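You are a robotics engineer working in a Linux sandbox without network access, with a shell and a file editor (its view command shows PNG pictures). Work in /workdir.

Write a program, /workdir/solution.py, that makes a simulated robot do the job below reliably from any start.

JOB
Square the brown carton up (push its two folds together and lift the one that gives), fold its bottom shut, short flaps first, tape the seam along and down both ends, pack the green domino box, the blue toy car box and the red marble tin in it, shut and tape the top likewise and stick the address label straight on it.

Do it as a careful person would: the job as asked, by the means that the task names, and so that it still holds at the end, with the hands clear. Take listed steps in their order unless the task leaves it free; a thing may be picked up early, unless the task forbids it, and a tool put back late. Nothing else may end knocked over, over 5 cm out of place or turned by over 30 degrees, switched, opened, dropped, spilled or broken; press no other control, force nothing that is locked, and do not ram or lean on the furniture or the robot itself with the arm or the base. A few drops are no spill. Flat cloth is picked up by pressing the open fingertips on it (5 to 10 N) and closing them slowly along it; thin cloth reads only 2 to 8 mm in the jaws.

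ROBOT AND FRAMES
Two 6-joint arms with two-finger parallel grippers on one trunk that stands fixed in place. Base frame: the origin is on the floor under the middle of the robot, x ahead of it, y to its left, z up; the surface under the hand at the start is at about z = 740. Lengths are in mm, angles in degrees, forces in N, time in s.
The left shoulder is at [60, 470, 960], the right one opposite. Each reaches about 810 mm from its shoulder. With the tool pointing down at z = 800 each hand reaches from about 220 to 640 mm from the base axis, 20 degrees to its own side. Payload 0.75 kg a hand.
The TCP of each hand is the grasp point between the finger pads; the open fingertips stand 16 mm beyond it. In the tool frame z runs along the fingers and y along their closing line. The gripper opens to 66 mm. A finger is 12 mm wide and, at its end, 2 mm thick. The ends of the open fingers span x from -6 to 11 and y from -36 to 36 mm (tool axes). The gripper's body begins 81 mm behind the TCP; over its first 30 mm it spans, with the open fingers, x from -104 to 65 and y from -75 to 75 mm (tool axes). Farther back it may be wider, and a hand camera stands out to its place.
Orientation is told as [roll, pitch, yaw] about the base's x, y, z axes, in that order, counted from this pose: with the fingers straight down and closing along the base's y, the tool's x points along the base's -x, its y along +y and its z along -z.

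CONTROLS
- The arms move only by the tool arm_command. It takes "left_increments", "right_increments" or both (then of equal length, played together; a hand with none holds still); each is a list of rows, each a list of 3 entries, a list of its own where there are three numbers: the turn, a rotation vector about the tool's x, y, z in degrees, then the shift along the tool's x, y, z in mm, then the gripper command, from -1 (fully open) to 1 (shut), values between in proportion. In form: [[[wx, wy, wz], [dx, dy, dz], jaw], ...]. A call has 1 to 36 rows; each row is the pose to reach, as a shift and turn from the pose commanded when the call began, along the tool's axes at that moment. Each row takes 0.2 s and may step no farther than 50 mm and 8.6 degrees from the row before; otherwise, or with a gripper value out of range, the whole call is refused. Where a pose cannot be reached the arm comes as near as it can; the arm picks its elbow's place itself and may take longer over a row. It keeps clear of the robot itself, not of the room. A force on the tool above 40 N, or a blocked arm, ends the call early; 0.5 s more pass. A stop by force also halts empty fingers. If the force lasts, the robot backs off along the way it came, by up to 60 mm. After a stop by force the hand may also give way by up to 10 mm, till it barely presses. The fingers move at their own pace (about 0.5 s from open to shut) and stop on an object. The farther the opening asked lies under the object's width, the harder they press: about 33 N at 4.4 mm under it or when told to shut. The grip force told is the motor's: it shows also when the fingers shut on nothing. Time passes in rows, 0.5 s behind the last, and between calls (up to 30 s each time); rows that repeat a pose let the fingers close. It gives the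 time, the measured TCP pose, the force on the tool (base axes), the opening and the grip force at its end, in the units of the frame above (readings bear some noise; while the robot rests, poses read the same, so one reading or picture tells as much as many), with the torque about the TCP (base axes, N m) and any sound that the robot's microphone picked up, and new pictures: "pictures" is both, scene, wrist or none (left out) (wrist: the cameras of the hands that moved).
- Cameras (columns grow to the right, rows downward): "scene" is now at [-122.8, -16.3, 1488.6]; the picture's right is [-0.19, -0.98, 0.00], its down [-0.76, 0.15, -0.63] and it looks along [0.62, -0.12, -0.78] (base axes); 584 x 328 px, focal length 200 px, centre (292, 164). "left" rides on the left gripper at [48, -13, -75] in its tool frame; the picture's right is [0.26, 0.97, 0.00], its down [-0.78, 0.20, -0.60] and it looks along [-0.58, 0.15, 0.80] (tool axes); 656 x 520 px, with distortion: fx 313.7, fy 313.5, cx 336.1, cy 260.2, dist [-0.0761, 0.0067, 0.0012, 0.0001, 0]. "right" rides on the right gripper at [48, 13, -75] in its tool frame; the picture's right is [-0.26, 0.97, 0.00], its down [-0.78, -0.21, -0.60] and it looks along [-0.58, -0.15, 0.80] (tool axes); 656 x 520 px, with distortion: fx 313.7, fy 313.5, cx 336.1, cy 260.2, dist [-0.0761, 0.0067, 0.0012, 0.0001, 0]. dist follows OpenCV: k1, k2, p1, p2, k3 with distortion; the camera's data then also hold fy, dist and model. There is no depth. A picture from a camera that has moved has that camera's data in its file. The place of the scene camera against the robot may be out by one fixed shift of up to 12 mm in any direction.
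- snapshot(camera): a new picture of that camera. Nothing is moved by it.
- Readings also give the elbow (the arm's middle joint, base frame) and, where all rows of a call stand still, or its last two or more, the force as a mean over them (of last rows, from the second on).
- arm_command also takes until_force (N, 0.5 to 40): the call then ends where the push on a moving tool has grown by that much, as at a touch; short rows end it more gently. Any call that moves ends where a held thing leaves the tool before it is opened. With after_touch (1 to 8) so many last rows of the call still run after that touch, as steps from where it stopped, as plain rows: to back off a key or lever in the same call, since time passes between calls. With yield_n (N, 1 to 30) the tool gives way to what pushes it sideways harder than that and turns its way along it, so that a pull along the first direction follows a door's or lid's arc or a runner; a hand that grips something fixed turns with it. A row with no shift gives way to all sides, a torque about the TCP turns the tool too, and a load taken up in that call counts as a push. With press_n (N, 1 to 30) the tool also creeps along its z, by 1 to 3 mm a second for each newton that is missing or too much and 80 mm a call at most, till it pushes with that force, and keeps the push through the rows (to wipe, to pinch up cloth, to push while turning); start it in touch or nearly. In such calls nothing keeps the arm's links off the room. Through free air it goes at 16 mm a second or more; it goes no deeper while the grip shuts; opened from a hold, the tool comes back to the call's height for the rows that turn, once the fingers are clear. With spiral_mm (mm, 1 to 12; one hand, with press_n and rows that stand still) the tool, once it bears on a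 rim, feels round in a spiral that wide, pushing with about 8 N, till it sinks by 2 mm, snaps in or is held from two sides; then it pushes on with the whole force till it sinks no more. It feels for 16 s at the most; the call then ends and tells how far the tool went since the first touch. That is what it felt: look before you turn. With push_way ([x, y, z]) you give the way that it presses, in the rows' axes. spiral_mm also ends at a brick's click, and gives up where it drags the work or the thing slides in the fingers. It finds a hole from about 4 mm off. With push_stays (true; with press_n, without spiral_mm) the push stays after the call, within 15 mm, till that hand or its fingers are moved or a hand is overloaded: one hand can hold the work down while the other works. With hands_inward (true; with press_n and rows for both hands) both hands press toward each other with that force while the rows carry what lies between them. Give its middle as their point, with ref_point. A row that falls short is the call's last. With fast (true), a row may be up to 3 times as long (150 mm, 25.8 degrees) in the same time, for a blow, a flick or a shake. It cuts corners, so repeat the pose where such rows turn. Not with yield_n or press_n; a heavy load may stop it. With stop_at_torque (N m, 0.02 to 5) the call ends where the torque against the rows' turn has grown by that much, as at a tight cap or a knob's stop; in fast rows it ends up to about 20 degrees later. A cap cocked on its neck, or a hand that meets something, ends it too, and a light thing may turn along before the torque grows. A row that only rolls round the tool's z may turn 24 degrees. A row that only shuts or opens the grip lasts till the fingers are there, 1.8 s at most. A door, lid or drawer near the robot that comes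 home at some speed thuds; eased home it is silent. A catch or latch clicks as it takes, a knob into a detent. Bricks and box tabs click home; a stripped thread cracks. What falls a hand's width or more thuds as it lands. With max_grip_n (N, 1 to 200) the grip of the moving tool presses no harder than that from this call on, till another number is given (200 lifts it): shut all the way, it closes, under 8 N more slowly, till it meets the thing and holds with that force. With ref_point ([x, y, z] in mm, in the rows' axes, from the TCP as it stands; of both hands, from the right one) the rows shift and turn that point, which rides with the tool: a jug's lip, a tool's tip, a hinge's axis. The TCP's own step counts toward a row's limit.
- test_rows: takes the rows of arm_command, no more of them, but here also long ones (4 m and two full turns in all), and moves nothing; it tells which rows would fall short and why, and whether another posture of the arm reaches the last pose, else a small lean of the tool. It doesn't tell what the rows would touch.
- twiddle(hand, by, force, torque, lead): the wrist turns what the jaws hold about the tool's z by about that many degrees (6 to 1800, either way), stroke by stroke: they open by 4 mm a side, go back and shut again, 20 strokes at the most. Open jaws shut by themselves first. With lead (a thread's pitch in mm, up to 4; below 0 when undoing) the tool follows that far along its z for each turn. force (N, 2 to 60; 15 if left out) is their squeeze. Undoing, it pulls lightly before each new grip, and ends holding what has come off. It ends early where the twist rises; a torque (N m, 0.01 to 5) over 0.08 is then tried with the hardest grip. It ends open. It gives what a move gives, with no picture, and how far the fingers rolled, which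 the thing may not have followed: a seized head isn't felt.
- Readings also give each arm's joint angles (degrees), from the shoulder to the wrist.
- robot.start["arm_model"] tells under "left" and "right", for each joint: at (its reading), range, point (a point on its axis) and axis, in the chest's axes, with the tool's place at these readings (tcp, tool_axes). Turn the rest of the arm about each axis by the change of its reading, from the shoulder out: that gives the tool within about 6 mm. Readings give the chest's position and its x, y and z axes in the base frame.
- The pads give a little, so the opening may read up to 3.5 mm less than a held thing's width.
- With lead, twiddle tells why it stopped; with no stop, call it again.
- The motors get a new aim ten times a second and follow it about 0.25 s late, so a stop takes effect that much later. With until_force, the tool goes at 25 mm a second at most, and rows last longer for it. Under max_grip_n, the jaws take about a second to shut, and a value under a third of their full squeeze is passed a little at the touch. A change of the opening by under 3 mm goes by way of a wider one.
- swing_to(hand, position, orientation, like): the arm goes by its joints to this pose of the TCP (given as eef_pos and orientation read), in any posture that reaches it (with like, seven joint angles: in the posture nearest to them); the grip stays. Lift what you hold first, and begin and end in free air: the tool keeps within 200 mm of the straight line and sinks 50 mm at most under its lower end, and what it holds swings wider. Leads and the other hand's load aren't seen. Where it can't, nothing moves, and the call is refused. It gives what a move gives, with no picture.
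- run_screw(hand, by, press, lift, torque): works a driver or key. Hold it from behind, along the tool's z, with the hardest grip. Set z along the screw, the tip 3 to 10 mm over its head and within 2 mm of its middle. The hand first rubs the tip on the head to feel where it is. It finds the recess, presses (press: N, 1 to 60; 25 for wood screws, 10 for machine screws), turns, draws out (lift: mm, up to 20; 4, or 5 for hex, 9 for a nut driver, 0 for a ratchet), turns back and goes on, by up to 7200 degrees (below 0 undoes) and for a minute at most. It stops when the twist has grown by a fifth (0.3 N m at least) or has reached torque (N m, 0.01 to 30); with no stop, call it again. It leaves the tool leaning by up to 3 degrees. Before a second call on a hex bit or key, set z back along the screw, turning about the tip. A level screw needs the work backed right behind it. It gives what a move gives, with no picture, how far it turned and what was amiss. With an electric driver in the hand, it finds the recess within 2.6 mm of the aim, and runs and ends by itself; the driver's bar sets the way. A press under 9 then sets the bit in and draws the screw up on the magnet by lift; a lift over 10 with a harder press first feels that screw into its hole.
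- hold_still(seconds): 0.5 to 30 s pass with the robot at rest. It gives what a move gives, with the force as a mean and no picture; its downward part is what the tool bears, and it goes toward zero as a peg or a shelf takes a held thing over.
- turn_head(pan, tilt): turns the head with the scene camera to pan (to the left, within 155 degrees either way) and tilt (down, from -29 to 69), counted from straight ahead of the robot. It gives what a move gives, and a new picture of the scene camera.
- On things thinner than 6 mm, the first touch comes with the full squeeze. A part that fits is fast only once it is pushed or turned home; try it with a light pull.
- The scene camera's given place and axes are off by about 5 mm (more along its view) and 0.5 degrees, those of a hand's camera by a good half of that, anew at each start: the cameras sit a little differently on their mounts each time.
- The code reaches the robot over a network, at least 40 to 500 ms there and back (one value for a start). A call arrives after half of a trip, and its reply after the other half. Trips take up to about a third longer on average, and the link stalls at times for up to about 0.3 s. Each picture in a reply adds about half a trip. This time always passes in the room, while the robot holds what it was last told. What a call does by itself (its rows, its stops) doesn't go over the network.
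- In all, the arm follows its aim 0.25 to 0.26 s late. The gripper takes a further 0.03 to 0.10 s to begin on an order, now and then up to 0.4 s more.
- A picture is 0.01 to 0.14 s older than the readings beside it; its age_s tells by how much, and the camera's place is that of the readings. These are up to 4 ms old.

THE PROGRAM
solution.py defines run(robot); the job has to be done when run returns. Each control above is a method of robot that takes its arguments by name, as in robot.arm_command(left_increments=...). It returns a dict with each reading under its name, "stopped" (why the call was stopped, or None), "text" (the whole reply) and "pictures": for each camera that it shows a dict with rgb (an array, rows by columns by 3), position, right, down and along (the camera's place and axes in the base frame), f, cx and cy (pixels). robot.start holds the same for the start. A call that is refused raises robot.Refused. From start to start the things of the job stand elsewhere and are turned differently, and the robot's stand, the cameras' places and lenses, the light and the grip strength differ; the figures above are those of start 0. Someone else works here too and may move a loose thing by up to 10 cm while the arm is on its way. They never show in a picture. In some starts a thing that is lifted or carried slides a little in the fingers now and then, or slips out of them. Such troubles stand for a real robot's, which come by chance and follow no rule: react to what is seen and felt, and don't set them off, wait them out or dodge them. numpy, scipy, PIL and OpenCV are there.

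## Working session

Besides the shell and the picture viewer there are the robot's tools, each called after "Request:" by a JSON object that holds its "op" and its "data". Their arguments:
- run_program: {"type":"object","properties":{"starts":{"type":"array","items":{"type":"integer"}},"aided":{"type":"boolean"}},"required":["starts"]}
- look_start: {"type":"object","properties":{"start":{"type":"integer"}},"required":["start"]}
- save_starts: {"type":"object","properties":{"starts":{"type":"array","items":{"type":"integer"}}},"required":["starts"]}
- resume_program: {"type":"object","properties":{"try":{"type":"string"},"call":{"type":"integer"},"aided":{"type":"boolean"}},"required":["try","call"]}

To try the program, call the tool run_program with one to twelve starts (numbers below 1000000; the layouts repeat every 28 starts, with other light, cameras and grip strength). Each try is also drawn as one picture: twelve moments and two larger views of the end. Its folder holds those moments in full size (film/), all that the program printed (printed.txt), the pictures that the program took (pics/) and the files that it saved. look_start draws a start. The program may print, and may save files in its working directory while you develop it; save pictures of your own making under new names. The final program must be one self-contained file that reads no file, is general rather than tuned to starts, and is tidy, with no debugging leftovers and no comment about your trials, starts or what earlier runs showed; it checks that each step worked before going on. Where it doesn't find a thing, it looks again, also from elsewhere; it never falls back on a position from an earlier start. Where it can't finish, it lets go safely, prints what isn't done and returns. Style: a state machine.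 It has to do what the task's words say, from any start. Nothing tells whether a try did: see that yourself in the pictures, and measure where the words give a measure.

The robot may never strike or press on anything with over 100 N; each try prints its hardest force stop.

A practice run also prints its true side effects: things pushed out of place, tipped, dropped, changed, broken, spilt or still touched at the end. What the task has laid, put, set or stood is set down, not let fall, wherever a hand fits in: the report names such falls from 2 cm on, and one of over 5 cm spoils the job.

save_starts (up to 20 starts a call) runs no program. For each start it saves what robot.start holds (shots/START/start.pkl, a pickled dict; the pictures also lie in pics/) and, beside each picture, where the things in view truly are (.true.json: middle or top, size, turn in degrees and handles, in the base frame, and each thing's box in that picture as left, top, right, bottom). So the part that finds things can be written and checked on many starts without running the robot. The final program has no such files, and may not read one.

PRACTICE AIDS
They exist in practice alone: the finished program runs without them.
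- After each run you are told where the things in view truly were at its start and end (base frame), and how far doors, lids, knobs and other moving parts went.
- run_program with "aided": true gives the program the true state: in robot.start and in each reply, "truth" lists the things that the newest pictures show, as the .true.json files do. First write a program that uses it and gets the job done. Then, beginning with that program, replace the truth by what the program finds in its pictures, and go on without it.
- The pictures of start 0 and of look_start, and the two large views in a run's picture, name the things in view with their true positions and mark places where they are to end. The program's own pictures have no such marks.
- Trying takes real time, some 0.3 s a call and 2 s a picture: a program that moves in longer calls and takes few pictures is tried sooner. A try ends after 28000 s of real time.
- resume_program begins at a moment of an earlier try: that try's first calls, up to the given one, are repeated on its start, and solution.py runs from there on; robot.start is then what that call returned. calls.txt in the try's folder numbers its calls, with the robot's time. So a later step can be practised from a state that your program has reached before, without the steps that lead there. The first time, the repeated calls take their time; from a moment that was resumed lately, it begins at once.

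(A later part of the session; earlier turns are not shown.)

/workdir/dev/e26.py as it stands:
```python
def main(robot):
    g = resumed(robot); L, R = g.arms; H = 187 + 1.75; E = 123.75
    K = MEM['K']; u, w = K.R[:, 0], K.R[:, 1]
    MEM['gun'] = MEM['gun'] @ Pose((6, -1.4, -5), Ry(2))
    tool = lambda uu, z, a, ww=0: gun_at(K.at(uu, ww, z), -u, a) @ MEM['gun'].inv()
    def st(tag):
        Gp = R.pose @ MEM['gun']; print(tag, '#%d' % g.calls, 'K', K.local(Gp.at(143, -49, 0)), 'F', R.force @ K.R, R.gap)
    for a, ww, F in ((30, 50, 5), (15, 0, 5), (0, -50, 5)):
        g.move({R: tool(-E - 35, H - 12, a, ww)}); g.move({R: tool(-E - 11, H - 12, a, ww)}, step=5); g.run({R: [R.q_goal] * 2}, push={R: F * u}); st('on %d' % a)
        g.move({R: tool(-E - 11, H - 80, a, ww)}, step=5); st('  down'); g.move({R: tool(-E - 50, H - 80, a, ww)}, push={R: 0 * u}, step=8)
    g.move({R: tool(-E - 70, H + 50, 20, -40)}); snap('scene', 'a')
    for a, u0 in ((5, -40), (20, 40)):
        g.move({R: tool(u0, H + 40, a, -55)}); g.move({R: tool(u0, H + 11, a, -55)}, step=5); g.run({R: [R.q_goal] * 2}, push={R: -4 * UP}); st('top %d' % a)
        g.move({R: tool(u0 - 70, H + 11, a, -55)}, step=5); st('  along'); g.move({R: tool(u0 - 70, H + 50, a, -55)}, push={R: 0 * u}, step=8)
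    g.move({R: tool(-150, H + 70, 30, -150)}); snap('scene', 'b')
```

```bash
cd /workdir && cat src/c_rig.py src/d_cam.py dev/devlib.py
```

```text
# ---------------------------------------------------------------- moving the arms

OPEN, SHUT = -1.0, 1.0
Row = namedtuple("Row", "aim q play jaw push")


def jaw_for(gap):
    return float(np.clip(1 - gap / 33.0, OPEN, SHUT))


class Arm:
    """One arm. All poses and joint angles are true ones, that is readings plus offsets."""

    SOFTNESS = V(0.33, 0.21, 0.2, 0.72, 0.3, 2.0)    # degrees that each joint gives per N m
    MASSES = V(0.92, 0.87, 0.3)                      # kg, as if at elbow, wrist and TCP

    def __init__(self, side):
        self.side = side
        self.offsets = np.zeros(6)      # true joint angles less the motors' readings
        self.mount = None               # the hand camera in the tool frame
        self.q_read = None
        self.aim = None                 # pose last commanded, as the motors count
        self.unsure = False             # whether a stop has left that pose in doubt
        self.q_goal = None              # joint angles last asked for
        self.play = np.zeros(6)         # the way each joint last moved, -1 to 1
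        self.trim = np.zeros(6)         # lag that the friction model leaves over
        self.push = np.zeros(3)         # force that the tool is to exert
        self.jaw = OPEN
        self.force = np.zeros(3)
        self.gap = 66.0
        self.load = np.zeros((0, 3))    # points on what the hand holds, in the tool frame

    def read(self, reply):
        self.q_read = np.delete(V(*reply[self.side + "_joint angles"]), 2)
        self.as_read = Pose(reply[self.side + "_eef_pos"], from_rpy(reply[self.side + "_orientation"]))
        self.force = V(*reply[self.side + "_ft_force"])
        self.torque = V(*reply[self.side + "_torque"])
        self.gap = reply[self.side + "_finger_gap"]

    @property
    def q(self):
        return self.q_read + self.offsets

    @property
    def pose(self):
        return forward(self.side, self.q)

    @property
    def goal(self):
        return forward(self.side, self.q_goal)

    def command_for(self, q, play, push=(0, 0, 0)):
        """The pose to command so that weight, friction and the push leave the joints at q."""
        arms = levers(self.side, q)
        load = -9.81 * arms[:, :, 2] @ self.MASSES
        sag = V(0, 0.31, -0.16, 0, 0.05, 0) + V(0, 0.165, 0.13, 0.86, 0.26, 0) * load
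        friction = V(0.18, 0.52, 0.43, 0.15, 0.26, 0.2) + V(0, 0.098, 0, 0.25, 0.07, 0) * np.abs(load)
        give = self.SOFTNESS * (arms[:, 2] @ push)
        return forward(self.side, q - self.offsets - sag + friction * play - self.trim + give)

    def solve(self, pose, near=None):
        q = nearest_posture(self.side, pose, self.q_goal if near is None else near)
        if q is None or slack(q) < 0:
            raise Trouble("the %s hand cannot reach %s" % (self.side, np.round(pose.p)))
        return q


class Rig:
    """Both arms, and the calls that move them."""

    ROW, ROWS = (49.0, 8.4), 36

    def __init__(self, robot):
        self.robot = robot
        self.left, self.right = self.arms = Arm("left"), Arm("right")
        self.calls = 0
        self.things = {}                # blocks to keep clear of, by name
        self.take(robot.start)
        for arm in self.arms:
            arm.aim, arm.q_goal = arm.as_read, arm.q

    def take(self, reply):
        self.reply = reply
        for arm in self.arms:
            if arm.side + "_eef_pos" in reply:
                arm.read(reply)
        return reply

    def call(self, name, **arguments):
        self.calls += 1
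        return self.take(getattr(self.robot, name)(**arguments))

    def swing(self, arm, q, push=(0, 0, 0)):
        """Go by the joints through free air. This also makes the commanded pose known exactly."""
        arm.play = np.clip(np.trunc((q - arm.q) / 0.3), -1, 1)
        arm.trim = np.zeros(6)
        aim = arm.command_for(q, arm.play, push)
        self.call("swing_to", hand=arm.side, position=aim.p.tolist(), orientation=to_rpy(aim.R).tolist(),
                  like=np.insert(q - arm.offsets, 2, 0).tolist())
        arm.aim, arm.q_goal, arm.unsure = aim, np.array(q), False

    def run(self, joints, jaws=None, push=None, rest=False, **options):
        """Play lists of joint angles, one list for each moving arm, in step. True if not stopped.

        jaws gives lists of gripper commands likewise, push the forces to build up on the way.
        With rest the command ends in the middle of the friction, where the joints do not creep.
        """
        count = max(len(qs) for qs in joints.values())
        plan = {}
        for arm, qs in joints.items():
            grips, force = (jaws or {}).get(arm, [arm.jaw]), (push or {}).get(arm, arm.push)
            plan[arm] = [(qs[min(i, len(qs) - 1)], grips[min(i, len(grips) - 1)],
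                          arm.push + (force - arm.push) * min(i + 1, count) / count, i < count + 2)
                         for i in range(count + 3 * rest)]
        done, slips = 0, 0
        while done < count + 3 * rest:
            rows, reached = self.rows_for({arm: steps[done:] for arm, steps in plan.items()})
            stop = self.send(rows, options)
            if not stop:
                done += reached[-1]
                continue
            # Fingers that only brush past card count as holding it, so this stop can be idle.
            slips += 1
            if "left the tool" not in stop or slips > 8 or any(len(arm.load) and arm.gap < 1.5 for arm in joints):
                return False
            for arm in joints:
                self.swing(arm, arm.q, plan[arm][min(done + reached[-1], count) - 1][2])
            row = re.search(r"row (\d+)", stop)
            done += ([0] + reached)[min(int(row.group(1)) - 1, len(reached))] if row else 0
        return True

    def rows_for(self, plan):
        """Rows for one call, and for each row how many steps of the plan are done after it."""
        last = {arm: Row(arm.aim, arm.q_goal, arm.play, arm.jaw, arm.push) for arm in plan}
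        rows, reached = {arm: [] for arm in plan}, []
        for i, steps in enumerate(zip(*plan.values())):
            new, parts = {}, 1
            for arm, (q, jaw, force, moving) in zip(plan, steps):
                play = np.clip(last[arm].play + (q - last[arm].q) / 0.15, -1, 1) * moving
                arm.trim = arm.trim * np.exp(-np.abs(q - last[arm].q) / 4)
                new[arm] = Row(arm.command_for(q, play, force), q, play, jaw, force)
                parts = max(parts, *np.ceil(np.divide(last[arm].aim.gap(new[arm].aim), self.ROW)).astype(int))
            if len(reached) + parts > self.ROWS and reached:
                break
            for arm in plan:
                rows[arm] += [new[arm]._replace(aim=last[arm].aim.blend(new[arm].aim, t))
                              for t in np.arange(1, parts + 1) / parts]
            reached += [i] * (parts - 1) + [i + 1]
            last = new
        return rows, reached

    def send(self, rows, options):
        """One call of arm_command. Gives the reason if it was stopped."""
        arguments = dict(options, pictures="none")
        for arm, arm_rows in rows.items():
            steps = [(arm.aim.inv() @ row.aim, row.jaw) for row in arm_rows]
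            arguments[arm.side + "_increments"] = [[turn_of(s.R).tolist(), s.p.tolist(), float(jaw)] for s, jaw in steps]
        reply = self.call("arm_command", **arguments)
        for arm, arm_rows in rows.items():
            if reply["stopped"]:
                row = min(arm_rows, key=lambda r: sum(r.aim.gap(arm.as_read)))
                arm.aim, arm.q_goal, arm.jaw, arm.push, arm.unsure = arm.as_read, arm.q, row.jaw, np.zeros(3), True
            else:
                arm.aim, arm.q_goal, arm.play, arm.jaw, arm.push = arm_rows[-1]
        return reply["stopped"] and "%s %s" % (reply["stopped"], reply["text"])

    def move(self, paths, step=25.0, spin=6.0, hold=0, **options):
        """Move tools along straight lines through poses; paths maps each arm to its poses."""
        paths = {arm: p if isinstance(p, list) else [p] for arm, p in paths.items()}
        now = {arm: arm.goal for arm in paths}
        joints = {arm: [] for arm in paths}
        for i in range(max(len(p) for p in paths.values())):
            ahead = {arm: p[min(i, len(p) - 1)] for arm, p in paths.items()}
            parts = max(1, *(int(np.ceil(max(np.divide(now[arm].gap(ahead[arm]), (step, spin))) - 1e-6)) for arm in paths))
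            for arm in paths:
                for t in np.arange(1, parts + 1) / parts:
                    joints[arm].append(arm.solve(now[arm].blend(ahead[arm], t), joints[arm][-1] if joints[arm] else None))
            now = ahead
        return self.run({arm: qs + qs[-1:] * hold for arm, qs in joints.items()}, **options)

    def glide(self, targets, step=42.0, spin=7.5, **options):
        """Move by the joints, evenly, through lists of joint angles."""
        targets = {arm: q if isinstance(q, list) else [q] for arm, q in targets.items()}
        joints = {}
        for arm, stops in targets.items():
            joints[arm], q = [], arm.q_goal
            for stop in stops:
                probe = [forward(arm.side, q + t * (stop - q)) for t in np.linspace(0, 1, 9)]
                parts = max(max(np.divide(a.gap(b), (step, spin))) for a, b in zip(probe, probe[1:])) * 8
                parts = int(np.ceil(max(parts, np.abs(stop - q).max() / 10, 1)))
                joints[arm] += [q + t * (stop - q) for t in np.arange(1, parts + 1) / parts]
                q = stop
        return self.run(joints, **options)

    def other(self, arm):
        return self.left if arm is self.right else self.right

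    def obstacles(self, arm):
        return FURNITURE + list(self.things.values()) + blocks_of(self.other(arm))

    def posture_for(self, arm, poses):
        """Joint angles for the first pose, such that the others can follow without a wrist flip."""
        best = None
        for first in postures(arm.side, poses[0]):
            qs = [first]
            for a, b in zip(poses, poses[1:]):
                for t in (0.25, 0.5, 0.75, 1):
                    qs.append(None if qs[-1] is None else nearest_posture(arm.side, a.blend(b, t), qs[-1]))
            if qs[-1] is not None and min(map(slack, qs)) >= 0:
                cost = joint_length(first, arm.q_goal) + 8 * max(12 - min(map(slack, qs)), 0) + 40 * (first[4] < 0)
                if best is None or cost < best[0]:
                    best = cost, first
        if best is None:
            raise Trouble("the %s hand cannot reach %s" % (arm.side, np.round(poses[0].p)))
        return best[1]

    def travel(self, arm, *poses):
        """Go round all obstacles to the first pose. The other poses are the ones to follow."""
        target = self.posture_for(arm, poses) if isinstance(poses[0], Pose) else poses[0]
        if not self.glide({arm: find_route(arm, target, self.obstacles(arm))}, rest=not arm.unsure):
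            raise Trouble("the %s arm was stopped on its way" % arm.side)
        if arm.unsure:
            self.swing(arm, target)

    def settle(self, *arms, within=2.5, tries=2):
        """Correct what is left between the goal and the reading. For free air only."""
        for _ in range(tries):
            off = [a for a in arms if a.pose.gap(a.goal)[0] > within or a.pose.gap(a.goal)[1] > 0.4 * within]
            if not off:
                return
            for arm in off:
                error = arm.q - arm.q_goal
                error[np.abs(error) < V(0.06, 0.06, 0.08, 0.15, 0.15, 0.25)] = 0
                reverse = error * arm.play > 0
                error[reverse & (np.abs(error) < 0.25)] = 0
                arm.play = np.where(error != 0, -np.sign(error), arm.play)
                arm.trim = np.clip(np.where(reverse & (error != 0), -0.1 * np.sign(error), arm.trim + error), -2, 2)
            self.run({arm: [arm.q_goal] for arm in off}, rest=True)

    def grip(self, jaws, rows=3, **options):
        self.run({arm: [arm.q_goal] * rows for arm in jaws}, {arm: [jaw] for arm, jaw in jaws.items()}, **options)

    def picture(self, source):
        """A new picture of the scene camera or of an arm's camera, with its true place."""
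        name = source if source == "scene" else source.side
        data = self.call("snapshot", camera=name)["pictures"][name]
        if source == "scene":
            return Camera(data, self.head @ Camera.told(data))
        return Camera(data, source.pose @ source.mount)

# ---------------------------------------------------------------- cameras


class Camera:
    """A picture together with the pose (x right, y down, z along) and lens that it was taken with."""

    def __init__(self, data, pose=None):
        self.rgb = np.asarray(data["rgb"])
        self.pose = pose or self.told(data)
        self.f = V(data["f"], data.get("fy", data["f"]))
        self.centre = V(data["cx"], data["cy"])
        self.dist = np.array(data.get("dist", np.zeros(5)), float)

    @staticmethod
    def told(data):
        return Pose(data["position"], axes(data["along"], x=data["right"]))

    def project(self, points):
        local = self.pose.local(points)
        depth = np.maximum(local[..., 2], 1.0)
        x, y = np.clip(local[..., 0] / depth, -2, 2), np.clip(local[..., 1] / depth, -2, 2)
        k1, k2, p1, p2, k3 = self.dist
        r2 = x * x + y * y
        k = 1 + r2 * (k1 + r2 * (k2 + r2 * k3))
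        return self.centre + self.f * np.stack([x * k + 2 * p1 * x * y + p2 * (r2 + 2 * x * x),
                                                y * k + p1 * (r2 + 2 * y * y) + 2 * p2 * x * y], -1)

    def normalised(self, pixels):
        K = np.array([[self.f[0], 0, self.centre[0]], [0, self.f[1], self.centre[1]], [0, 0, 1]])
        pixels = np.asarray(pixels, float).reshape(-1, 1, 2)
        return cv2.undistortPointsIter(pixels, K, self.dist, None, None, (3, 20, 1e-9))[:, 0]

    def rays(self, pixels):
        flat = self.normalised(pixels)
        return np.column_stack([flat, np.ones(len(flat))]) @ self.pose.R.T

    def on_level(self, pixels, z):
        rays = self.rays(pixels)
        return self.pose.p + rays * (z - self.pose.p[2]) / np.minimum(rays[:, 2:], -1e-3)

# ---- dev helpers
import pickle, base64, zlib
np.set_printoptions(precision=1, suppress=True, linewidth=200)
KNOWN = ('clock', 'left_', 'right_', 'chest', 'head pan', 'left joints', 'right joints', 'truth', 'stops so far')
_take = Rig.take
def take(self, reply):
    extra = [l for l in reply.get('text', '').split('\n') if l and l != 'taken' and not l.startswith(KNOWN)]
    if extra: print('  #%d' % self.calls, ' | '.join(extra)[:260])
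    return _take(self, reply)
Rig.take = take
def show(tag, *arms):
    for a in arms:
        print('%s #%d t%.0f %s' % (tag, G.calls, G.reply.get('clock', 0), a.side[0]), a.pose.p, 'e', a.pose.p - a.goal.p, turn_of(a.pose.R @ a.goal.R.T), 'q', a.q.round(), 'F', a.force, 'gap', a.gap)
PICS = []
def snap(src, tag):
    c = G.picture(src); name = '%s_%s' % (tag, (src if src == 'scene' else src.side)[0])
    cv2.imwrite(name + '.png', c.rgb[..., ::-1])
    meta = dict(p=c.pose.p, R=c.pose.R, f=c.f, centre=c.centre, dist=c.dist, truth=G.reply.get('truth'), arms={a.side: (a.q, a.gap) for a in G.arms})
    pickle.dump(meta, open(name + '.pk', 'wb'))
    return c
def truth(src='scene'):
    r = G.call('snapshot', camera=src); return {t['name'].replace('brown carton', 'c').strip(): t for t in r['truth']}
def angles(T): return ' '.join('%s=%.0f' % (''.join(w[0] for w in n.split()[1:] if w != 'flap'), t['now']) for n, t in sorted(T.items()) if 'now' in t and abs(t['now']) >= .5)
CAL = {7: {'left': ([0.55, 0.13, -0.08, -1.68, 0.49, -0.14], [0.17, 0.01, -0.05, -2.0, 2.72, -0.35]), 'right': ([1.86, 0.07, 0.18, -4.76, -0.85, -2.96], [-0.09, -0.1, -0.02, 3.57, 1.36, -3.7])},
       0: {'left': ([0.59, -0.47, 0.48, 0.31, -3.11, -2.29], [-0.23, -0.14, 0.08, 1.51, -2.88, -5.06]), 'right': ([-0.62, -0.43, -0.04, -0.18, 1.15, 2.43], [-0.04, -0.16, 0.02, -2.14, -1.15, 1.74])}}
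def devrig(robot, s):
    global G
    G = Rig(robot); G.head = Pose((0, 0, 0))
    for a in G.arms:
        off, cam = CAL[s][a.side]; m = a.as_read.inv() @ Camera.told(robot.start['pictures'][a.side])
        a.offsets = V(*off); a.mount = Pose(m.p + cam[3:], turn(cam[:3]) @ m.R); a.q_goal = a.q
    return G
def look_pose(arm, eye, target, spin):
    """tool pose that puts the camera at eye looking at target; spin turns about the view"""
    z = unit(np.subtract(target, eye))
    return Pose(eye, axes(z, x=V(0.01, 1, 0.013)) @ Rz(spin)) @ arm.mount.inv()
def best_look(arm, eye, target, zmin=790):
    best = None
    for spin in range(0, 360, 10):
        P = look_pose(arm, eye, target, spin)
        low = min(P.at(p)[2] for p in [(0, 40, 16), (0, -40, 16)] + [(x, y, -81) for x in (-104, 65) for y in (-75, 75)])
        for q in postures(arm.side, P)[:1]:
            if slack(q) > 4 and low > zmin and q[4] > 12:
                c = norm((q - V(20, 20, 90, 0, 70, 0)) * V(0, .3, .3, 1, .5, .5))
                if best is None or c < best[0]: best = (c, q)
    return None if best is None else best[1]
def save_state(obj, tag):
    r = G.robot; G.robot = None; rep = G.reply; G.reply = None
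    pickle.dump(obj, open('state_%s.pk' % tag, 'wb')); G.robot = r; G.reply = rep
    print('STATE', tag, 'at call', G.calls)
def done(): print(' ' * 2500)
import copy, traceback
HIST = {}
def plain(o):
    if isinstance(o, Pose): return ('Pose', o.p.copy(), o.R.copy())
    if isinstance(o, dict): return {k: plain(v) for k, v in o.items()}
    if isinstance(o, list): return [plain(v) for v in o]
    return copy.deepcopy(o)
def unplain(o):
    if isinstance(o, tuple) and len(o) == 3 and isinstance(o[0], str) and o[0] == 'Pose': return Pose(o[1], o[2])
    if isinstance(o, dict): return {k: unplain(v) for k, v in o.items()}
    if isinstance(o, list): return [unplain(v) for v in o]
    return o
MEM = {}; SEEN = {}
def remember():
    HIST[G.calls] = plain(dict(arms=[a.__dict__ for a in G.arms], head=getattr(G, 'head', None), mem=MEM, calls=G.calls, truth=list(SEEN.values())))
_call = Rig.call
def call(self, name, **k):
    global G
    G = self; remember(); r = _call(self, name, **k)
    if 'clock' in r: self.clock = r['clock']
    SEEN.update({t['name']: t for t in r.get('truth', [])})
    return r
Rig.call = call
def show(tag, *arms):
    for a in arms:
        print('%s #%d t%.0f %s' % (tag, G.calls, getattr(G, 'clock', 0), a.side[0]), a.pose.p, 'e', a.pose.p - a.goal.p, turn_of(a.pose.R @ a.goal.R.T), 'q', a.q.round().astype(int), 'F', a.force.round().astype(int), 'gap', a.gap)
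def resumed(robot):
    global G
    S = unplain(pickle.loads(zlib.decompress(base64.b64decode(RESUME))))
    G = Rig.__new__(Rig); G.robot = robot; G.left, G.right = G.arms = Arm('left'), Arm('right'); G.calls = S['calls']; G.head = S['head']; G.reply = robot.start; G.things = {}
    for a, d in zip(G.arms, S['arms']): a.__dict__.update(d)
    MEM.update(S['mem']); SEEN.update({t['name']: t for t in S.get('truth') or []})
    return G
def dev_run(robot):
    try: main(robot)
    except Exception: print(traceback.format_exc()[-900:])
    remember(); pickle.dump(HIST, open('hist.pk', 'wb')); done()
def tip(p, R): return Pose(np.array(p) - 16 * R[:, 2], R)

def tr(reply=None): return {t['name'].replace('brown carton', 'c').strip(): t for t in (reply or G.reply).get('truth', [])}
def cpose():
    T = tr(); return Pose(V(*T['c']['centre'][:2], 740), Rz(T['c']['yaw']))
def rep(tag):
    T = tr(); print(tag, '#%d' % G.calls, T['c']['centre'] if 'c' in T else '', [T['c'].get(k) for k in ('yaw', 'tilt')] if 'c' in T else '', angles(T))
def goto(arm, P, up=0):
    qs = [q for q in postures(arm.side, P + V(0, 0, up)) if slack(q) > 2]
    return min(qs, key=lambda q: norm(q - arm.q_goal))
def kpose(T=None):
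    """standing carton: origin under its middle, x along its length to the right"""
    T = T or tr(); c = T['c']; yaw = wrap(c['yaw'] + 90, 180) - 90
    K = Pose(V(*c['centre'][:2], 740), Rz(yaw)); other = [t for n, t in T.items() if n in ('c back wall', 'c left wall', 'c right wall')]
    s = np.sign(K.local(other[0]['centre'])[1]) if other else MEM.get('ks', 1); MEM['ks'] = s
    return K.shifted(0, 86.75 * s, 0)
def repk(tag):
    T = tr(); K = kpose(T) if 'c' in T else None
    print(tag, '#%d' % G.calls, *([K.p[:2], T['c']['centre'][2], round(K.yaw), T['c'].get('tilt')] if K else []), angles({n: t for n, t in T.items() if n not in ('c back wall', 'c left wall')}))
def gun_at(p, d, pitch):
    x = -(d * cosd(pitch) + UP * sind(pitch)); y = UP * cosd(pitch) - d * sind(pitch)
    Rg = np.column_stack([x, y, np.cross(x, y)]); return Pose(V(*p) - Rg @ V(143, -49, 0), Rg)
def repg(tag, arm):
    t = tr().get('red tape gun'); Gp = arm.pose @ MEM['gun']
    print(tag, '#%d' % G.calls, 'roller', Gp.at(143, -49, 0), 'F', arm.force.round(), 'gap', arm.gap, *(['err', Gp.local(t['centre']), Gp.local(t['handles'][0])] if t else []))
def kpose(T=None):
    T = T or tr(); c = T['c']; yaw = wrap(c['yaw'] + 60, 180) - 60
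    K = Pose(V(*c['centre'][:2], 740), Rz(yaw)); other = [t for n, t in T.items() if n in ('c back wall', 'c left wall', 'c right wall')]
    s = np.sign(K.local(other[0]['centre'])[1]) if other else MEM.get('ks', 1); MEM['ks'] = s
    return K.shifted(0, 86.75 * s, 0)
def dry(): return G.robot.__class__.__name__ == 'Fake'

def carton_block(K, top=275): G.things['carton'] = Block(K, (-126, -91, 0), (126, 91, top))

def along(poses, **k): return G.move({a: [p[a] for p in poses] for a in poses[0]}, **k)
GUN_POINTS = np.vstack([lattice((-150, -85, -20), (-28, -6), (-25, 0)), lattice((143,), (-60, -25), (-28, 28)), np.array([(38.5 + 53 * cosd(a), 10 + 53 * sind(a), z) for a in range(0, 360, 45) for z in (-28, 28)])])
```

```bash
cd /workdir && cat tools/mk tools/dry tools/last && cat dev/e22.py dev/e23.py dev/e24.py dev/e25.py
```

```text
#!/usr/bin/env python3
# mk exp.py [run call]: build a dev solution
import sys, glob, pickle, zlib, base64, time, py_compile
src = ''.join(open(f).read() for f in sorted(glob.glob('/workdir/src/[a-y]_*.py'))) + open('/workdir/dev/devlib.py').read() + open('/workdir/dev/' + sys.argv[1]).read()
if len(sys.argv) > 2:
    d = glob.glob('/workdir/runs/%s*' % sys.argv[2])[0]
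    H = pickle.load(open(d + '/hist.pk', 'rb')); print(d.split('/')[-1])
    src += '\nRESUME = %r\n' % base64.b64encode(zlib.compress(pickle.dumps(H[int(sys.argv[3])])))
src += '\nrun = dev_run\n'
open('/workdir/solution.py', 'w').write(src); py_compile.compile('/workdir/solution.py', doraise=True); print('built', time.strftime('%T'))
#!/usr/bin/env python3
"""kinematic dry run of solution.py (resumed dev programs): catches code errors and unreachable poses"""
import os, sys, io, contextlib
os.makedirs('/tmp/dry', exist_ok=True); src = open('/workdir/solution.py').read(); os.chdir('/tmp/dry')
ns = {}; exec(compile(src, 'solution.py', 'exec'), ns); globals().update({k: v for k, v in ns.items() if not k.startswith('__')})
S = unplain(pickle.loads(zlib.decompress(base64.b64decode(RESUME))))
class Fake:
    Refused = RuntimeError
    def __init__(s): s.q = {a['side']: a['q_read'] for a in S['arms']}; s.start = s.reply(); s.warn = set()
    def reply(s, cam=None):
        r = dict(stopped=None, text='', clock=0, truth=S.get('truth') or [], pictures={})
        G = ns.get('G')
        for i, h in enumerate(('left', 'right')):
            P = forward(h, s.q[h])
            r.update({h + '_joint angles': np.insert(s.q[h], 2, 0), h + '_eef_pos': P.p, h + '_orientation': to_rpy(P.R), h + '_ft_force': [0, 0, 0], h + '_torque': [0, 0, 0], h + '_finger_gap': 20, h + '_grip_force': 0})
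        if cam: r['pictures'][cam] = dict(rgb=np.zeros((520, 656, 3), np.uint8), f=313, cx=328, cy=260, position=[0, 0, 1400], along=[0, 0, -1], right=[0, -1, 0])
        return r
    def snapshot(s, camera): return s.reply(camera)
    def __getattr__(s, n): return lambda **k: s.reply()
_send = Rig.send; _swing = Rig.swing; STAT = {}
def note(arm, q):
    st = STAT.setdefault(arm.side, dict(slack=999, q5=999)); st['slack'] = min(st['slack'], slack(q)); st['q5'] = min(st['q5'], abs(q[4]))
    if abs(q[4]) < 8 or slack(q) < 3: print('   !!', arm.side, 'call', ns['G'].calls, q.round())
BODY = np.array([(x, y, z) for x in (-18, 18) for y in (-78, 78) for z in (-75, -112)] + [(x, y, z) for x in (35, 62) for y in (-34, 34) for z in (-75, -110)] + [(x, y, z) for x in (-115, -58) for y in (-21, 21) for z in (-88, -155)] + [(x, y, -200) for x in (-28, 28) for y in (-28, 28)])
def clear(arm, qs):
    P = np.array([forward(arm.side, q).at(BODY) for q in qs]).reshape(-1, 3)
    st = np.hypot(np.maximum(P[:, 0] - 213, 0), np.maximum(P[:, 2] - 833, 0)).min()
    if st < 15 or P[:, 2].min() < 752: print('   !!', arm.side, 'call', ns['G'].calls, 'stand %.0f low %.0f' % (st, P[:, 2].min()))
def send(self, rows, options):
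    for arm, r in rows.items():
        clear(arm, [x[1] for x in r])
        note(arm, min((x[1] for x in r), key=lambda q: min(slack(q), abs(q[4]) - 5))); self.robot.q[arm.side] = r[-1][1] - arm.offsets
    return _send(self, rows, options)
def swing(self, arm, q, *a): note(arm, q); self.robot.q[arm.side] = q - arm.offsets; return _swing(self, arm, q, *a)
Rig.send = send; Rig.swing = swing
out = io.StringIO()
with contextlib.redirect_stdout(out): ns['run'](Fake())
L = [l for l in out.getvalue().split('\n') if l.strip()]
if 'v' not in sys.argv[1:]:
    k = [i for i, l in enumerate(L) if 'Traceback' in l or 'File "' in l]
    L = [l for l in L[:k[0] if k else None] if '!!' in l or l.startswith('D ')] + (L[max(k[0] - 1, 0):] if k else [])
print('\n'.join(l[:200] for l in L)); print('dry', {k: {a: round(b) for a, b in v.items()} for k, v in STAT.items()}, 'calls', ns['G'].calls)
#!/bin/bash
d=$(ls -dt /workdir/runs/0* | head -1); ln -sfn $d /workdir/L; date +%T; echo $d; grep -v '^ *$' $d/printed.txt | cut -c1-${1:-220}
def main(robot):
    g = resumed(robot); L, R = g.arms; H = 187
    truth(); K = kpose(); u, w = K.R[:, 0], K.R[:, 1]
    g.move({L: L.goal + 70 * UP - 50 * u + 10 * w, R: R.goal + 70 * UP - 40 * w}, step=12); repk('rest')
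    g.move({L: L.goal + 20 * UP - 60 * u, R: R.goal + 30 * UP - 40 * w}); carton_block(K, 255)
    GUN = Pose((521, -446, 769), Rz(-10))
    P = tip(GUN.at(-26, -17, -24), axes(GUN.R @ V(sind(30), 0, -cosd(30)), x=GUN.R[:, 0]))
    g.travel(R, P + V(-20, 0, 90), P); g.grip({R: jaw_for(44)}); g.move({R: P}, step=10); g.settle(R); show('at', R)
    g.grip({R: SHUT}); MEM['gun'] = R.pose.inv() @ GUN; R.load = MEM['gun'].at(GUN_POINTS)
    g.move({R: P + V(0, 0, 40)}, step=5); g.move({R: P + V(0, 0, 150)}); truth(); repg('lift', R)
    K = kpose(); u, w = K.R[:, 0], K.R[:, 1]; repk('now'); MEM['K'] = K
    hold = lambda z, lean=50: tip(K.at(-75, 0, H + z), axes(K.R @ V(sind(lean), 0, -cosd(lean)), x=-u))
    g.grip({L: OPEN}); g.travel(L, hold(85, 25), hold(0)); g.settle(L); show('over', L); snap(L, 'over')
    g.move({L: [hold(40, 35), hold(4)]}, step=8); repk('down'); show('down', L)
    for f in (8, 16, 24):
        g.run({L: [L.q_goal] * 3}, push={L: -f * UP}); repk('push %d' % f); show('push', L)
    carton_block(K, 195)
    tool = lambda uu, z, a: gun_at(K.at(uu, 0, z), -u, a) @ MEM['gun'].inv()
    g.travel(R, tool(165, H - 60, 88), tool(135, H + 11, 70), tool(0, H + 11, 60)); g.settle(R); repg('before', R); show('before', R); snap('scene', 'before'); snap(L, 'before')
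def main(robot):
    g = resumed(robot); L, R = g.arms; H = 187 + 1.75
    truth(); K = kpose(); u, w = K.R[:, 0], K.R[:, 1]; MEM['K'] = K
    tool = lambda uu, z, a: gun_at(K.at(uu, 0, z), -u, a) @ MEM['gun'].inv()
    def st(tag): repg(tag, R); print('    K', K.local((R.pose @ MEM['gun']).at(143, -49, 0)), [n for n in tr() if not n.startswith('c')], end=' '); repk('')
    E = 123.75; F = 7
    g.move({R: tool(E + 11, H - 60, 88)}, step=6); st('touch')
    g.run({R: [R.q_goal] * 4}, push={R: -F * u}); st('press')
    g.move({R: tool(E + 11, H - 4, 88)}, step=6); st('up'); snap(L, 'up')
    for a in (30, 60, 90):
        n = cosd(a) * u + sind(a) * UP
        g.move({R: tool(E - 2 + 13 * cosd(a), H - 2 + 13 * sind(a), 88 - a * 0.2)}, step=3, push={R: -F * n}); st('edge %d' % a)
    g.move({R: tool(80, H + 11, 62)}, step=6); st('top'); snap(L, 'top')
    g.move({R: tool(30, H + 11, 62)}, step=6); st('top'); snap(L, 'mid'); snap('scene', 'mid'); snap(R, 'mid')
def main(robot):
    g = resumed(robot); L, R = g.arms; H = 187 + 1.75
    K = MEM['K']; u, w = K.R[:, 0], K.R[:, 1]
    tool = lambda uu, z, a: gun_at(K.at(uu, 0, z), -u, a) @ MEM['gun'].inv()
    def st(tag): print(tag, 'K', K.local((R.pose @ MEM['gun']).at(143, -49, 0)), 'F', R.force @ K.R, R.gap, end=' '); repk('')
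    E = 123.75; F = 7
    g.run({L: [L.q_goal] * 2}, push={L: 0 * UP}); g.move({L: L.goal + 25 * UP}, jaws={L: [SHUT]}); st('off')
    d = K.R @ V(-cosd(50), sind(50), 0)
    side = lambda z: tip(K.at(-30, 66, H + z), axes(-d * sind(45) - UP * cosd(45), x=d))
    g.move({L: [side(25), side(2)]}); g.run({L: [L.q_goal] * 3}, push={L: -20 * UP}); st('side'); show('side', L); snap(L, 'side')
    for uu, a in ((-20, 58), (-70, 54), (-E + 2, 50)): g.move({R: tool(uu, H + 11, a)}, step=6); st('top')
    for a in (45, 90):
        n = -sind(a) * u + cosd(a) * UP
        g.move({R: tool(-E + 2 - 13 * sind(a), H - 2 + 13 * cosd(a), 50 - a * 0.1)}, step=3, push={R: -F * n}); st('edge %d' % a)
    g.move({R: tool(-E - 11, H - 62, 38)}, step=6); st('down'); snap('scene', 'down'); show('down', R)
    for a in (30, 24, 18):
        g.move({R: tool(-E - 11, H - 62, a)}, spin=2); st('pitch %d' % a); snap('scene', 'p%d' % a)
def main(robot):
    g = resumed(robot); L, R = g.arms; H = 187 + 1.75
    K = MEM['K']; u, w = K.R[:, 0], K.R[:, 1]
    tool = lambda uu, z, a: gun_at(K.at(uu, 0, z), -u, a) @ MEM['gun'].inv()
    def st(tag):
        t = tr().get('red tape gun'); Gp = R.pose @ MEM['gun']
        print(tag, '#%d' % g.calls, 'K', K.local(Gp.at(143, -49, 0)), 'F', R.force @ K.R, R.gap, *([Gp.local(t['centre']), Gp.local(t['handles'][0])] if t else []))
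    E = 123.75; F = 4; snap('scene', 'a'); st('start')
    g.move({R: tool(-E - 26, H + 8, 50)}, step=4, push={R: 0 * UP}); st('beyond')
    g.move({R: tool(-E - 22, H - 14, 46)}, step=4); st('below'); snap('scene', 'b'); st('below')
    g.move({R: tool(-E - 13, H - 14, 46)}, step=4, push={R: F * u}); st('press')
    g.move({R: tool(-E - 13, H - 64, 42)}, step=5); st('down'); snap('scene', 'down'); st('down')
    for a in (34, 26, 18, 10):
        g.move({R: tool(-E - 13, H - 64, a)}, spin=2); st('pitch %d' % a); snap('scene', 'p%d' % a)
    g.move({R: tool(-E - 45, H - 64, 20)}, step=5, push={R: 0 * UP}); st('away'); snap('scene', 'away')
```

```bash
cd /workdir && cat dev/e8.py dev/e9.py dev/e10.py dev/e11.py dev/e21.py; cat tools/b2.py
```

```text
def main(robot):
    g = resumed(robot); L, R = g.arms
    T = truth(); C = Pose(V(*T['c']['centre'][:2], 740), Rz(T['c']['yaw'])); u = C.R[:, 0]
    def lean(a, s): return axes(C.R @ V(s * sind(a), 0, -cosd(a)), x=-s * u)
    def rep(tag):
        T = tr(); print(tag, '#%d' % g.calls, 'tips %s %s F %s %s' % (C.local(L.pose.at(0, 0, 16)), C.local(R.pose.at(0, 0, 16)), (L.force @ C.R).round(), (R.force @ C.R).round()), T['c']['centre'], T['c']['yaw'], angles(T))
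    for th, F in ((18, 22), (25, 16), (32, 12), (40, 9), (50, 7), (60, 5), (70, 4), (80, 3)):
        al = np.clip(14 + (th - 25) * .8, 14, 44)
        g.move({L: tip(C.at(-120 - 6 * cosd(al), 0, 9 * sind(al) - 1.5), lean(al, 1)), R: tip(C.at(120 + 170 * cosd(th) + 3.5 * sind(th) + 6, 0, 170 * sind(th) - 5), lean(14, -1))}, step=6, spin=2, push={L: F * u, R: -F * u})
        rep('th %d' % th)
    snap('scene', 'a')
    for k in range(6):
        g.move({R: R.goal + 12 * u}, step=4, push={R: 0 * u}); rep('back')
    g.move({R: R.goal + 30 * u + V(0, 0, 30)}); rep('off'); g.call('hold_still', seconds=10); rep('wait')
    snap('scene', 'b')
def main(robot):
    g = resumed(robot); L, R = g.arms
    T = truth(); C = Pose(V(*T['c']['centre'][:2], 740), Rz(-91)); u = C.R[:, 0]
    def rep(tag):
        T = tr(); print(tag, '#%d' % g.calls, 'tip %s %.0f' % (C.local(R.pose.at(0, 0, 16)), C.local(L.pose.at(0, 0, 16))[0]), C.local(T['c']['centre']), T['c']['yaw'], T['c right wall']['now'])
    def vb(th, depth, back=0):
        el = np.interp(th, (20, 78, 90, 135), (28, 45, 45, 56))
        Rt = axes(C.R @ V(-cosd(el), 0, -sind(el)), x=-C.R[:, 1])
        r = (170 * sind(th) + 3.5 - depth - 66 * cosd(el) + 3.5 * cosd(th)) / sind(th) if th >= 78 else np.interp(th, (20, 78), (152, 122))
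        low = V(120 + r * cosd(th) + 3.5 * sind(th) + back, 0, 3.5 + r * sind(th) - 3.5 * cosd(th) - np.interp(th, (20, 36), (6, 0)))
        return tip(C.at(low + 33 * V(-sind(el), 0, cosd(el))), Rt)
    g.grip({R: OPEN})
    g.move({R: vb(20, -5, 50) + V(0, 0, 60), L: L.goal + 3 * u}); g.move({R: vb(20, -5, 50)}); g.move({R: [vb(20, -5, 5), vb(21, 0)]}, step=5); rep('in'); snap(R, 'a')
    LR = axes(C.R @ V(sind(46), 0, -cosd(46)), x=-C.R[:, 1]); C0 = C
    print([postures('left', tip(C.at(-50, 0, 4), LR @ Rz(k)))[0] for k in (0, 180)], L.q)
    L0 = L.goal; Lt = L0.at(0, 0, 16)
    for th, s, k in ((30, 50, 0), (45, 100, 0), (60, 100, 1), (75, 100, 1), (88, 100, 1)):
        C = C0 + s * u
        g.move({R: vb(th, 4), L: tip(C.at(-120, 0, 4), LR) if k else L0 + s * u}, step=6, spin=5); rep('th %d' % th)
    g.settle(R); rep('settled'); g.move({R: vb(90, 11)}, step=3); rep('press'); snap('scene', 'a')
    g.move({L: L.goal - 35 * u + V(0, 0, 5)}, step=8); rep('left back'); g.move({L: L.goal - 20 * u + V(0, 0, 100)}); g.glide({L: V(30, 0, 90, 0, 90, 30)}); rep('left away')
    if tr()['c right wall']['now'] < 80: return
    th0 = 90
    for top in (105, 115, 125, 135):
        g.move({R: [vb(th, np.interp(th, (90, 115), (11, 6))) for th in np.linspace(th0, top, 12)]}, step=8); rep('top %d' % top)
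        if abs(tr()['c right wall']['now'] - top) > 12: break
        g.move({R: vb(top, -3)}, step=3, push={R: V(0, 0, 0)}); rep('  eased')
        for th in range(top - 10, 84, -10):
            g.move({R: vb(th, -3)}, step=8); rep('  back %d' % th); th0 = th
            if tr()['c right wall']['now'] > th + 6: break
        if tr()["c right wall"]["now"] < th0 + 6: g.move({R: vb(th0, 10)}, step=3); continue
        g.move({R: R.goal + V(0, 0, 15)}); th0 = tr()['c right wall']['now']; C = Pose(V(*tr()['c']['centre'][:2], 740), C.R); g.move({R: vb(th0, -10)}); g.move({R: vb(th0, 10)}, step=3)
    snap('scene', 'b')
def main(robot):
    g = resumed(robot); L, R = g.arms
    truth(); C = cpose(); u = C.R[:, 0]
    g.move({R: R.goal + 12 * u + V(0, 0, 14)}, step=3); rep('off'); g.move({R: R.goal + 50 * u + V(0, 0, 30)}); g.call('hold_still', seconds=8); rep('rest')
    truth(); C = cpose(); u = C.R[:, 0]
    B = Pose(C.at(0, -18, 88), C.R)
    def hand(s, B, out, tilt):   # s=-1 left
        return tip(B.at(s * (123.75 + out + 6 * sind(tilt)), 0, 0), axes(B.R @ V(-s * cosd(tilt), 0, -sind(tilt)), x=B.R @ V(0, 0, -1)))
    both = lambda B, out, tilt: {L: hand(-1, B, out, tilt), R: hand(1, B, out, tilt)}
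    g.grip({L: jaw_for(40), R: jaw_for(40)})
    P = both(B, 30, 30)
    print([postures(a.side, P[a]) for a in g.arms], [postures(a.side, p) for a, p in both(Pose(B.p + V(0, 0, 66), B.R @ Rx(-90)), 0, 0).items()])
    g.move({R: R.goal + V(0, -30, 50)})
    g.glide({a: [q for q in postures(a.side, P[a] + V(0, 0, 120))][0] for a in g.arms}); g.move(P); g.settle(L, R); show('beside', L, R)
    g.move(both(B, 0, 30), step=5); g.run({L: [L.q_goal] * 3, R: [R.q_goal] * 3}, push={L: 8 * u, R: -8 * u}); rep('squeezed'); show('', L, R)
    g.move(both(B + V(0, 0, 70), 0, 0), step=10, spin=4); rep('up')
    path = [both(Pose(B.p + V(0, 0, 70 + 40 * min(1, a / 30)), B.R @ Rx(-a)), 0, 0) for a in range(10, 91, 10)]
    g.move({a: [p[a] for p in path] for a in g.arms}, spin=5); rep('turned'); show('', L, R); snap('scene', 'a')
    B2 = Pose(B.p + V(0, 0, 64), B.R @ Rx(-90))
    g.move(both(B2, 0, 0), step=6); rep('down'); show('', L, R)
    g.run({L: [L.q_goal] * 2, R: [R.q_goal] * 2}, push={L: 0 * u, R: 0 * u}); g.move(both(B2, 40, 0), step=8); rep('free'); snap('scene', 'b'); snap(L, 'b'); snap(R, 'b')
    print(tr())
def main(robot):
    g = resumed(robot); L, R = g.arms
    truth(); K = kpose(); u = K.R[:, 0]; repk('start')
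    def sq(s, B, out): return tip(B.at(s * (123.75 + out), 0, 153), axes(B.R @ V(-s, 0, 0), x=B.R @ V(0, -1, 0)))
    two = lambda B, out: {L: sq(-1, B, out), R: sq(1, B, out)}
    g.move(two(K, 0), step=8); g.run({L: [L.q_goal] * 3, R: [R.q_goal] * 3}, push={L: 8 * u, R: -8 * u})
    K2 = Pose((370, -60, 740), Rz(-90))
    g.move(two(K + 15 * UP, 0), step=8); g.move(two(K2 + 15 * UP, 0)); g.move(two(K2 - 2 * UP, 0), step=5)
    g.run({L: [L.q_goal] * 2, R: [R.q_goal] * 2}, push={L: 0 * u, R: 0 * u}); g.move(two(K2, 40), step=10)
    truth(); K = kpose(); u = K.R[:, 0]; repk('moved')
    def hand(s, phi, r=62, off=0):
        lean = np.interp(phi, (0, 90, 135), (32, 22, 8))
        n = V(s * cosd(phi), 0, sind(phi))
        p = V(s * 122, 0, 183) + r * V(-s * sind(phi), 0, cosd(phi)) + n * (1.75 + off + 6 * abs(cosd(phi + lean)))
        return tip(K.at(p), axes(K.R @ V(-s * sind(lean), 0, -cosd(lean)), x=-s * u))
    both = lambda *a, **k: {L: hand(-1, *a, **k), R: hand(1, *a, **k)}
    g.move({L: L.goal + V(0, 10, 80), R: R.goal + V(0, -10, 80)}, jaws={L: [SHUT], R: [SHUT]})
    P = both(0, off=25); g.glide({a: goto(a, P[a]) for a in g.arms}); g.settle(L, R); show('beside', L, R)
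    def sweep(a, b, off=0):
        path = [both(p, off=off) for p in np.linspace(a, b, int(abs(b - a) / 7.5) + 2)]
        g.move({arm: [p[arm] for p in path] for arm in g.arms})
    g.move(both(0, off=3), step=8); at = 0
    for top in (45, 90, 110, 122, 135):
        sweep(at, top); repk('top %d' % top)
        at = max(0, top - 70); sweep(top, at, 3); repk('  rest'); g.call('hold_still', seconds=5); repk('  5s')
    snap('scene', 'a')
def main(robot):
    g = resumed(robot); L, R = g.arms
    truth(); K = Pose((372.7, -54.5, 740), Rz(-89)) if dry() else kpose(); repk("start"); H = 183
    lean = 15
    def hand(K, s, u, z): return tip(K.at(s * u, 20, z), axes(K.R @ V(0, sind(lean), -cosd(lean)), x=K.R @ V(0, -1, 0)))
    two = lambda K, *a: {L: hand(K, -1, *a), R: hand(K, 1, *a)}
    def arc(phi, r=50, off=0):
        thick = np.interp(phi, (0, 24, 90), (18, 4, 2)) + off
        return two(K, 122 - r * sind(phi) + 33 + thick * cosd(phi), H + r * cosd(phi) + 2 * sind(phi))
    def along(poses, **k): g.move({a: [p[a] for p in poses] for a in poses[0]}, **k)
    g.grip({L: OPEN, R: OPEN}); carton_block(K)
    P = arc(0, off=20)
    for a in g.arms: g.travel(a, P[a])
    along([arc(p) for p in np.arange(0, 91, 9)], step=10); repk('90')
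    along([arc(p) for p in np.arange(99, 127, 9)], step=10); repk('126'); show('down', L, R)
    gap = 15; d = 30
    g.move(two(K, 124.5 - gap / 2, H - d), jaws={a: [jaw_for(gap)] for a in g.arms}, step=4, hold=2); repk('pinch'); print('   ', [(a.gap, g.reply[a.side + '_grip_force']) for a in g.arms])
    K2 = Pose((380, -70, 740), Rz(-35)); u = 124.5 - gap / 2
    along([two(K.blend(K2, t), u, H - d) for t in np.linspace(0, 1, 13)[1:]]); repk('turned'); show('turned', L, R)
    g.move(two(K2, 112, H - d), jaws={a: [jaw_for(40)] for a in g.arms}, hold=1); repk('open')
    g.move(two(K2, 112, H + 30), step=10); repk('up'); g.move(two(K2, 150, H + 60), jaws={L: [SHUT], R: [SHUT]}); truth(); repk('out'); snap('scene', 'out')
    K = K2 if dry() else kpose(); carton_block(K)
    for a, s in ((L, -1), (R, 1)): g.move({a: a.goal + 20 * s * K.R[:, 0]})
    def long(s, phi, r=50, off=0, u=-30):
        ln = 28 if s > 0 else 35
        p = V(u, s * 87, H + 4) + r * V(0, -s * sind(phi), cosd(phi)) + (1.75 + off + (8 if s > 0 else 2) * max(cosd(phi + ln), 0)) * V(0, s * cosd(phi), sind(phi))
        return tip(K.at(p), axes(K.R @ V(0, -s * sind(ln), -cosd(ln)), x=K.R @ (V(0, -1, 0) if s > 0 else V(-1, 0, 0))))
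    both = lambda *a, **k: {L: long(1, *a, **k), R: long(-1, *a, **k)}
    for a in g.arms: g.travel(a, both(0, off=25)[a], both(90)[a])
    along([both(p) for p in np.arange(0, 46, 9)], step=10); repk('45')
    along([both(p) for p in np.arange(54, 100, 9)], step=10); repk('99'); show('flat', L, R); snap('scene', 'flat')
    along([both(p, off=4) for p in np.arange(90, 29, -10)] + [both(30, off=50)], step=12); truth(); repk('rest'); snap('scene', 'rest')
import glob as _g
for _f in sorted(_g.glob('/workdir/src/[a-y]_*.py')): exec(compile(open(_f).read(),_f,'exec'))
exec(open('/workdir/dev/devlib.py').read())
import json, glob, os, sys, time
from PIL import Image
_b=open('/workdir/tools/base.py').read(); exec(_b[_b.index("COL={"):])
def save(im,name='a'): Image.fromarray(np.clip(im,0,255).astype(np.uint8)).save(f'/workdir/view/{name}.png')
def start(s): return pickle.load(open(f'/workdir/shots/{s}/start.pkl','rb'))
def truth0(s):
    T={}
    for c in ['left','right','scene']:
        for t in json.load(open(f'/workdir/shots/{s}/pics/000_{c}.true.json'))['things']: T[t['name']]=t
    return T
def load(path):
    if not path.startswith('/'): path=glob.glob('/workdir/runs/'+path+'.pk')[0][:-3] if '/' in path else '/workdir/L/'+path
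    m=pickle.load(open(path+'.pk','rb'))
    c=Camera(dict(rgb=np.array(Image.open(path+'.png').convert('RGB')),f=m['f'][0],fy=m['f'][1],cx=m['centre'][0],cy=m['centre'][1],dist=m['dist']),Pose(m['p'],m['R'])); c.meta=m; return c
def ortho(cam,frame,xr,yr,S=3,grid=20):
    xs=np.arange(xr[0],xr[1],1/S); ys=np.arange(yr[1],yr[0],-1/S); X,Y=np.meshgrid(xs,ys)
    uv=cam.project(frame.at(np.stack([X,Y,0*X],-1))).astype(np.float32)
    im=cv2.remap(cam.rgb,uv[...,0],uv[...,1],cv2.INTER_CUBIC)
    if grid:
        o=im.copy()
        for x in range(int(np.ceil(xr[0]/grid))*grid,xr[1],grid): cv2.line(o,(int((x-xr[0])*S),0),(int((x-xr[0])*S),9999),(0,255,255)); cv2.putText(im,str(x),(int((x-xr[0])*S)+2,10),0,.35,(255,255,0))
        for y in range(int(np.ceil(yr[0]/grid))*grid,yr[1],grid): cv2.line(o,(0,int((yr[1]-y)*S)),(9999,int((yr[1]-y)*S)),(0,255,255)); cv2.putText(im,str(y),(0,int((yr[1]-y)*S)-2),0,.35,(255,255,0))
        im=cv2.addWeighted(im,.75,o,.25,0)
    return im
def seg(im,cam,a,b,col=(0,255,255),S=1):
    P=np.linspace(a,b,12); P=P[cam.pose.local(P)[:,2]>20]
    if len(P)>1: cv2.polylines(im,[np.round(((cam.project(P)+.5)*S-.5)*16).astype(np.int32)],False,col,1,cv2.LINE_AA,4)
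def gam(im,g=.7): return (255*(im/255.)**g).astype(np.uint8)
```

View /workdir/start0/pics/000_scene.png

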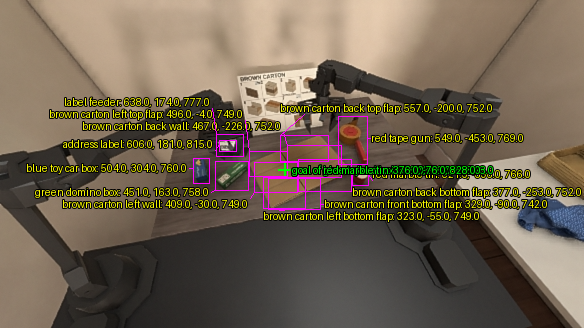

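```bash
cd /workdir && sed -i 's/((30, 50, 5), (15, 0, 5), (0, -50, 5))/((32, 55, 5), (22, 0, 5), (12, -50, 5))/' dev/e26.py && tools/mk e26.py 045 189 && tools/dry
```

```text
045_start7
built 19:52:15
   !! right call 202 stand 14 low 847
   !! right call 203 stand 14 low 847
dry {'right': {'slack': 23, 'q5': 61}} calls 218
```

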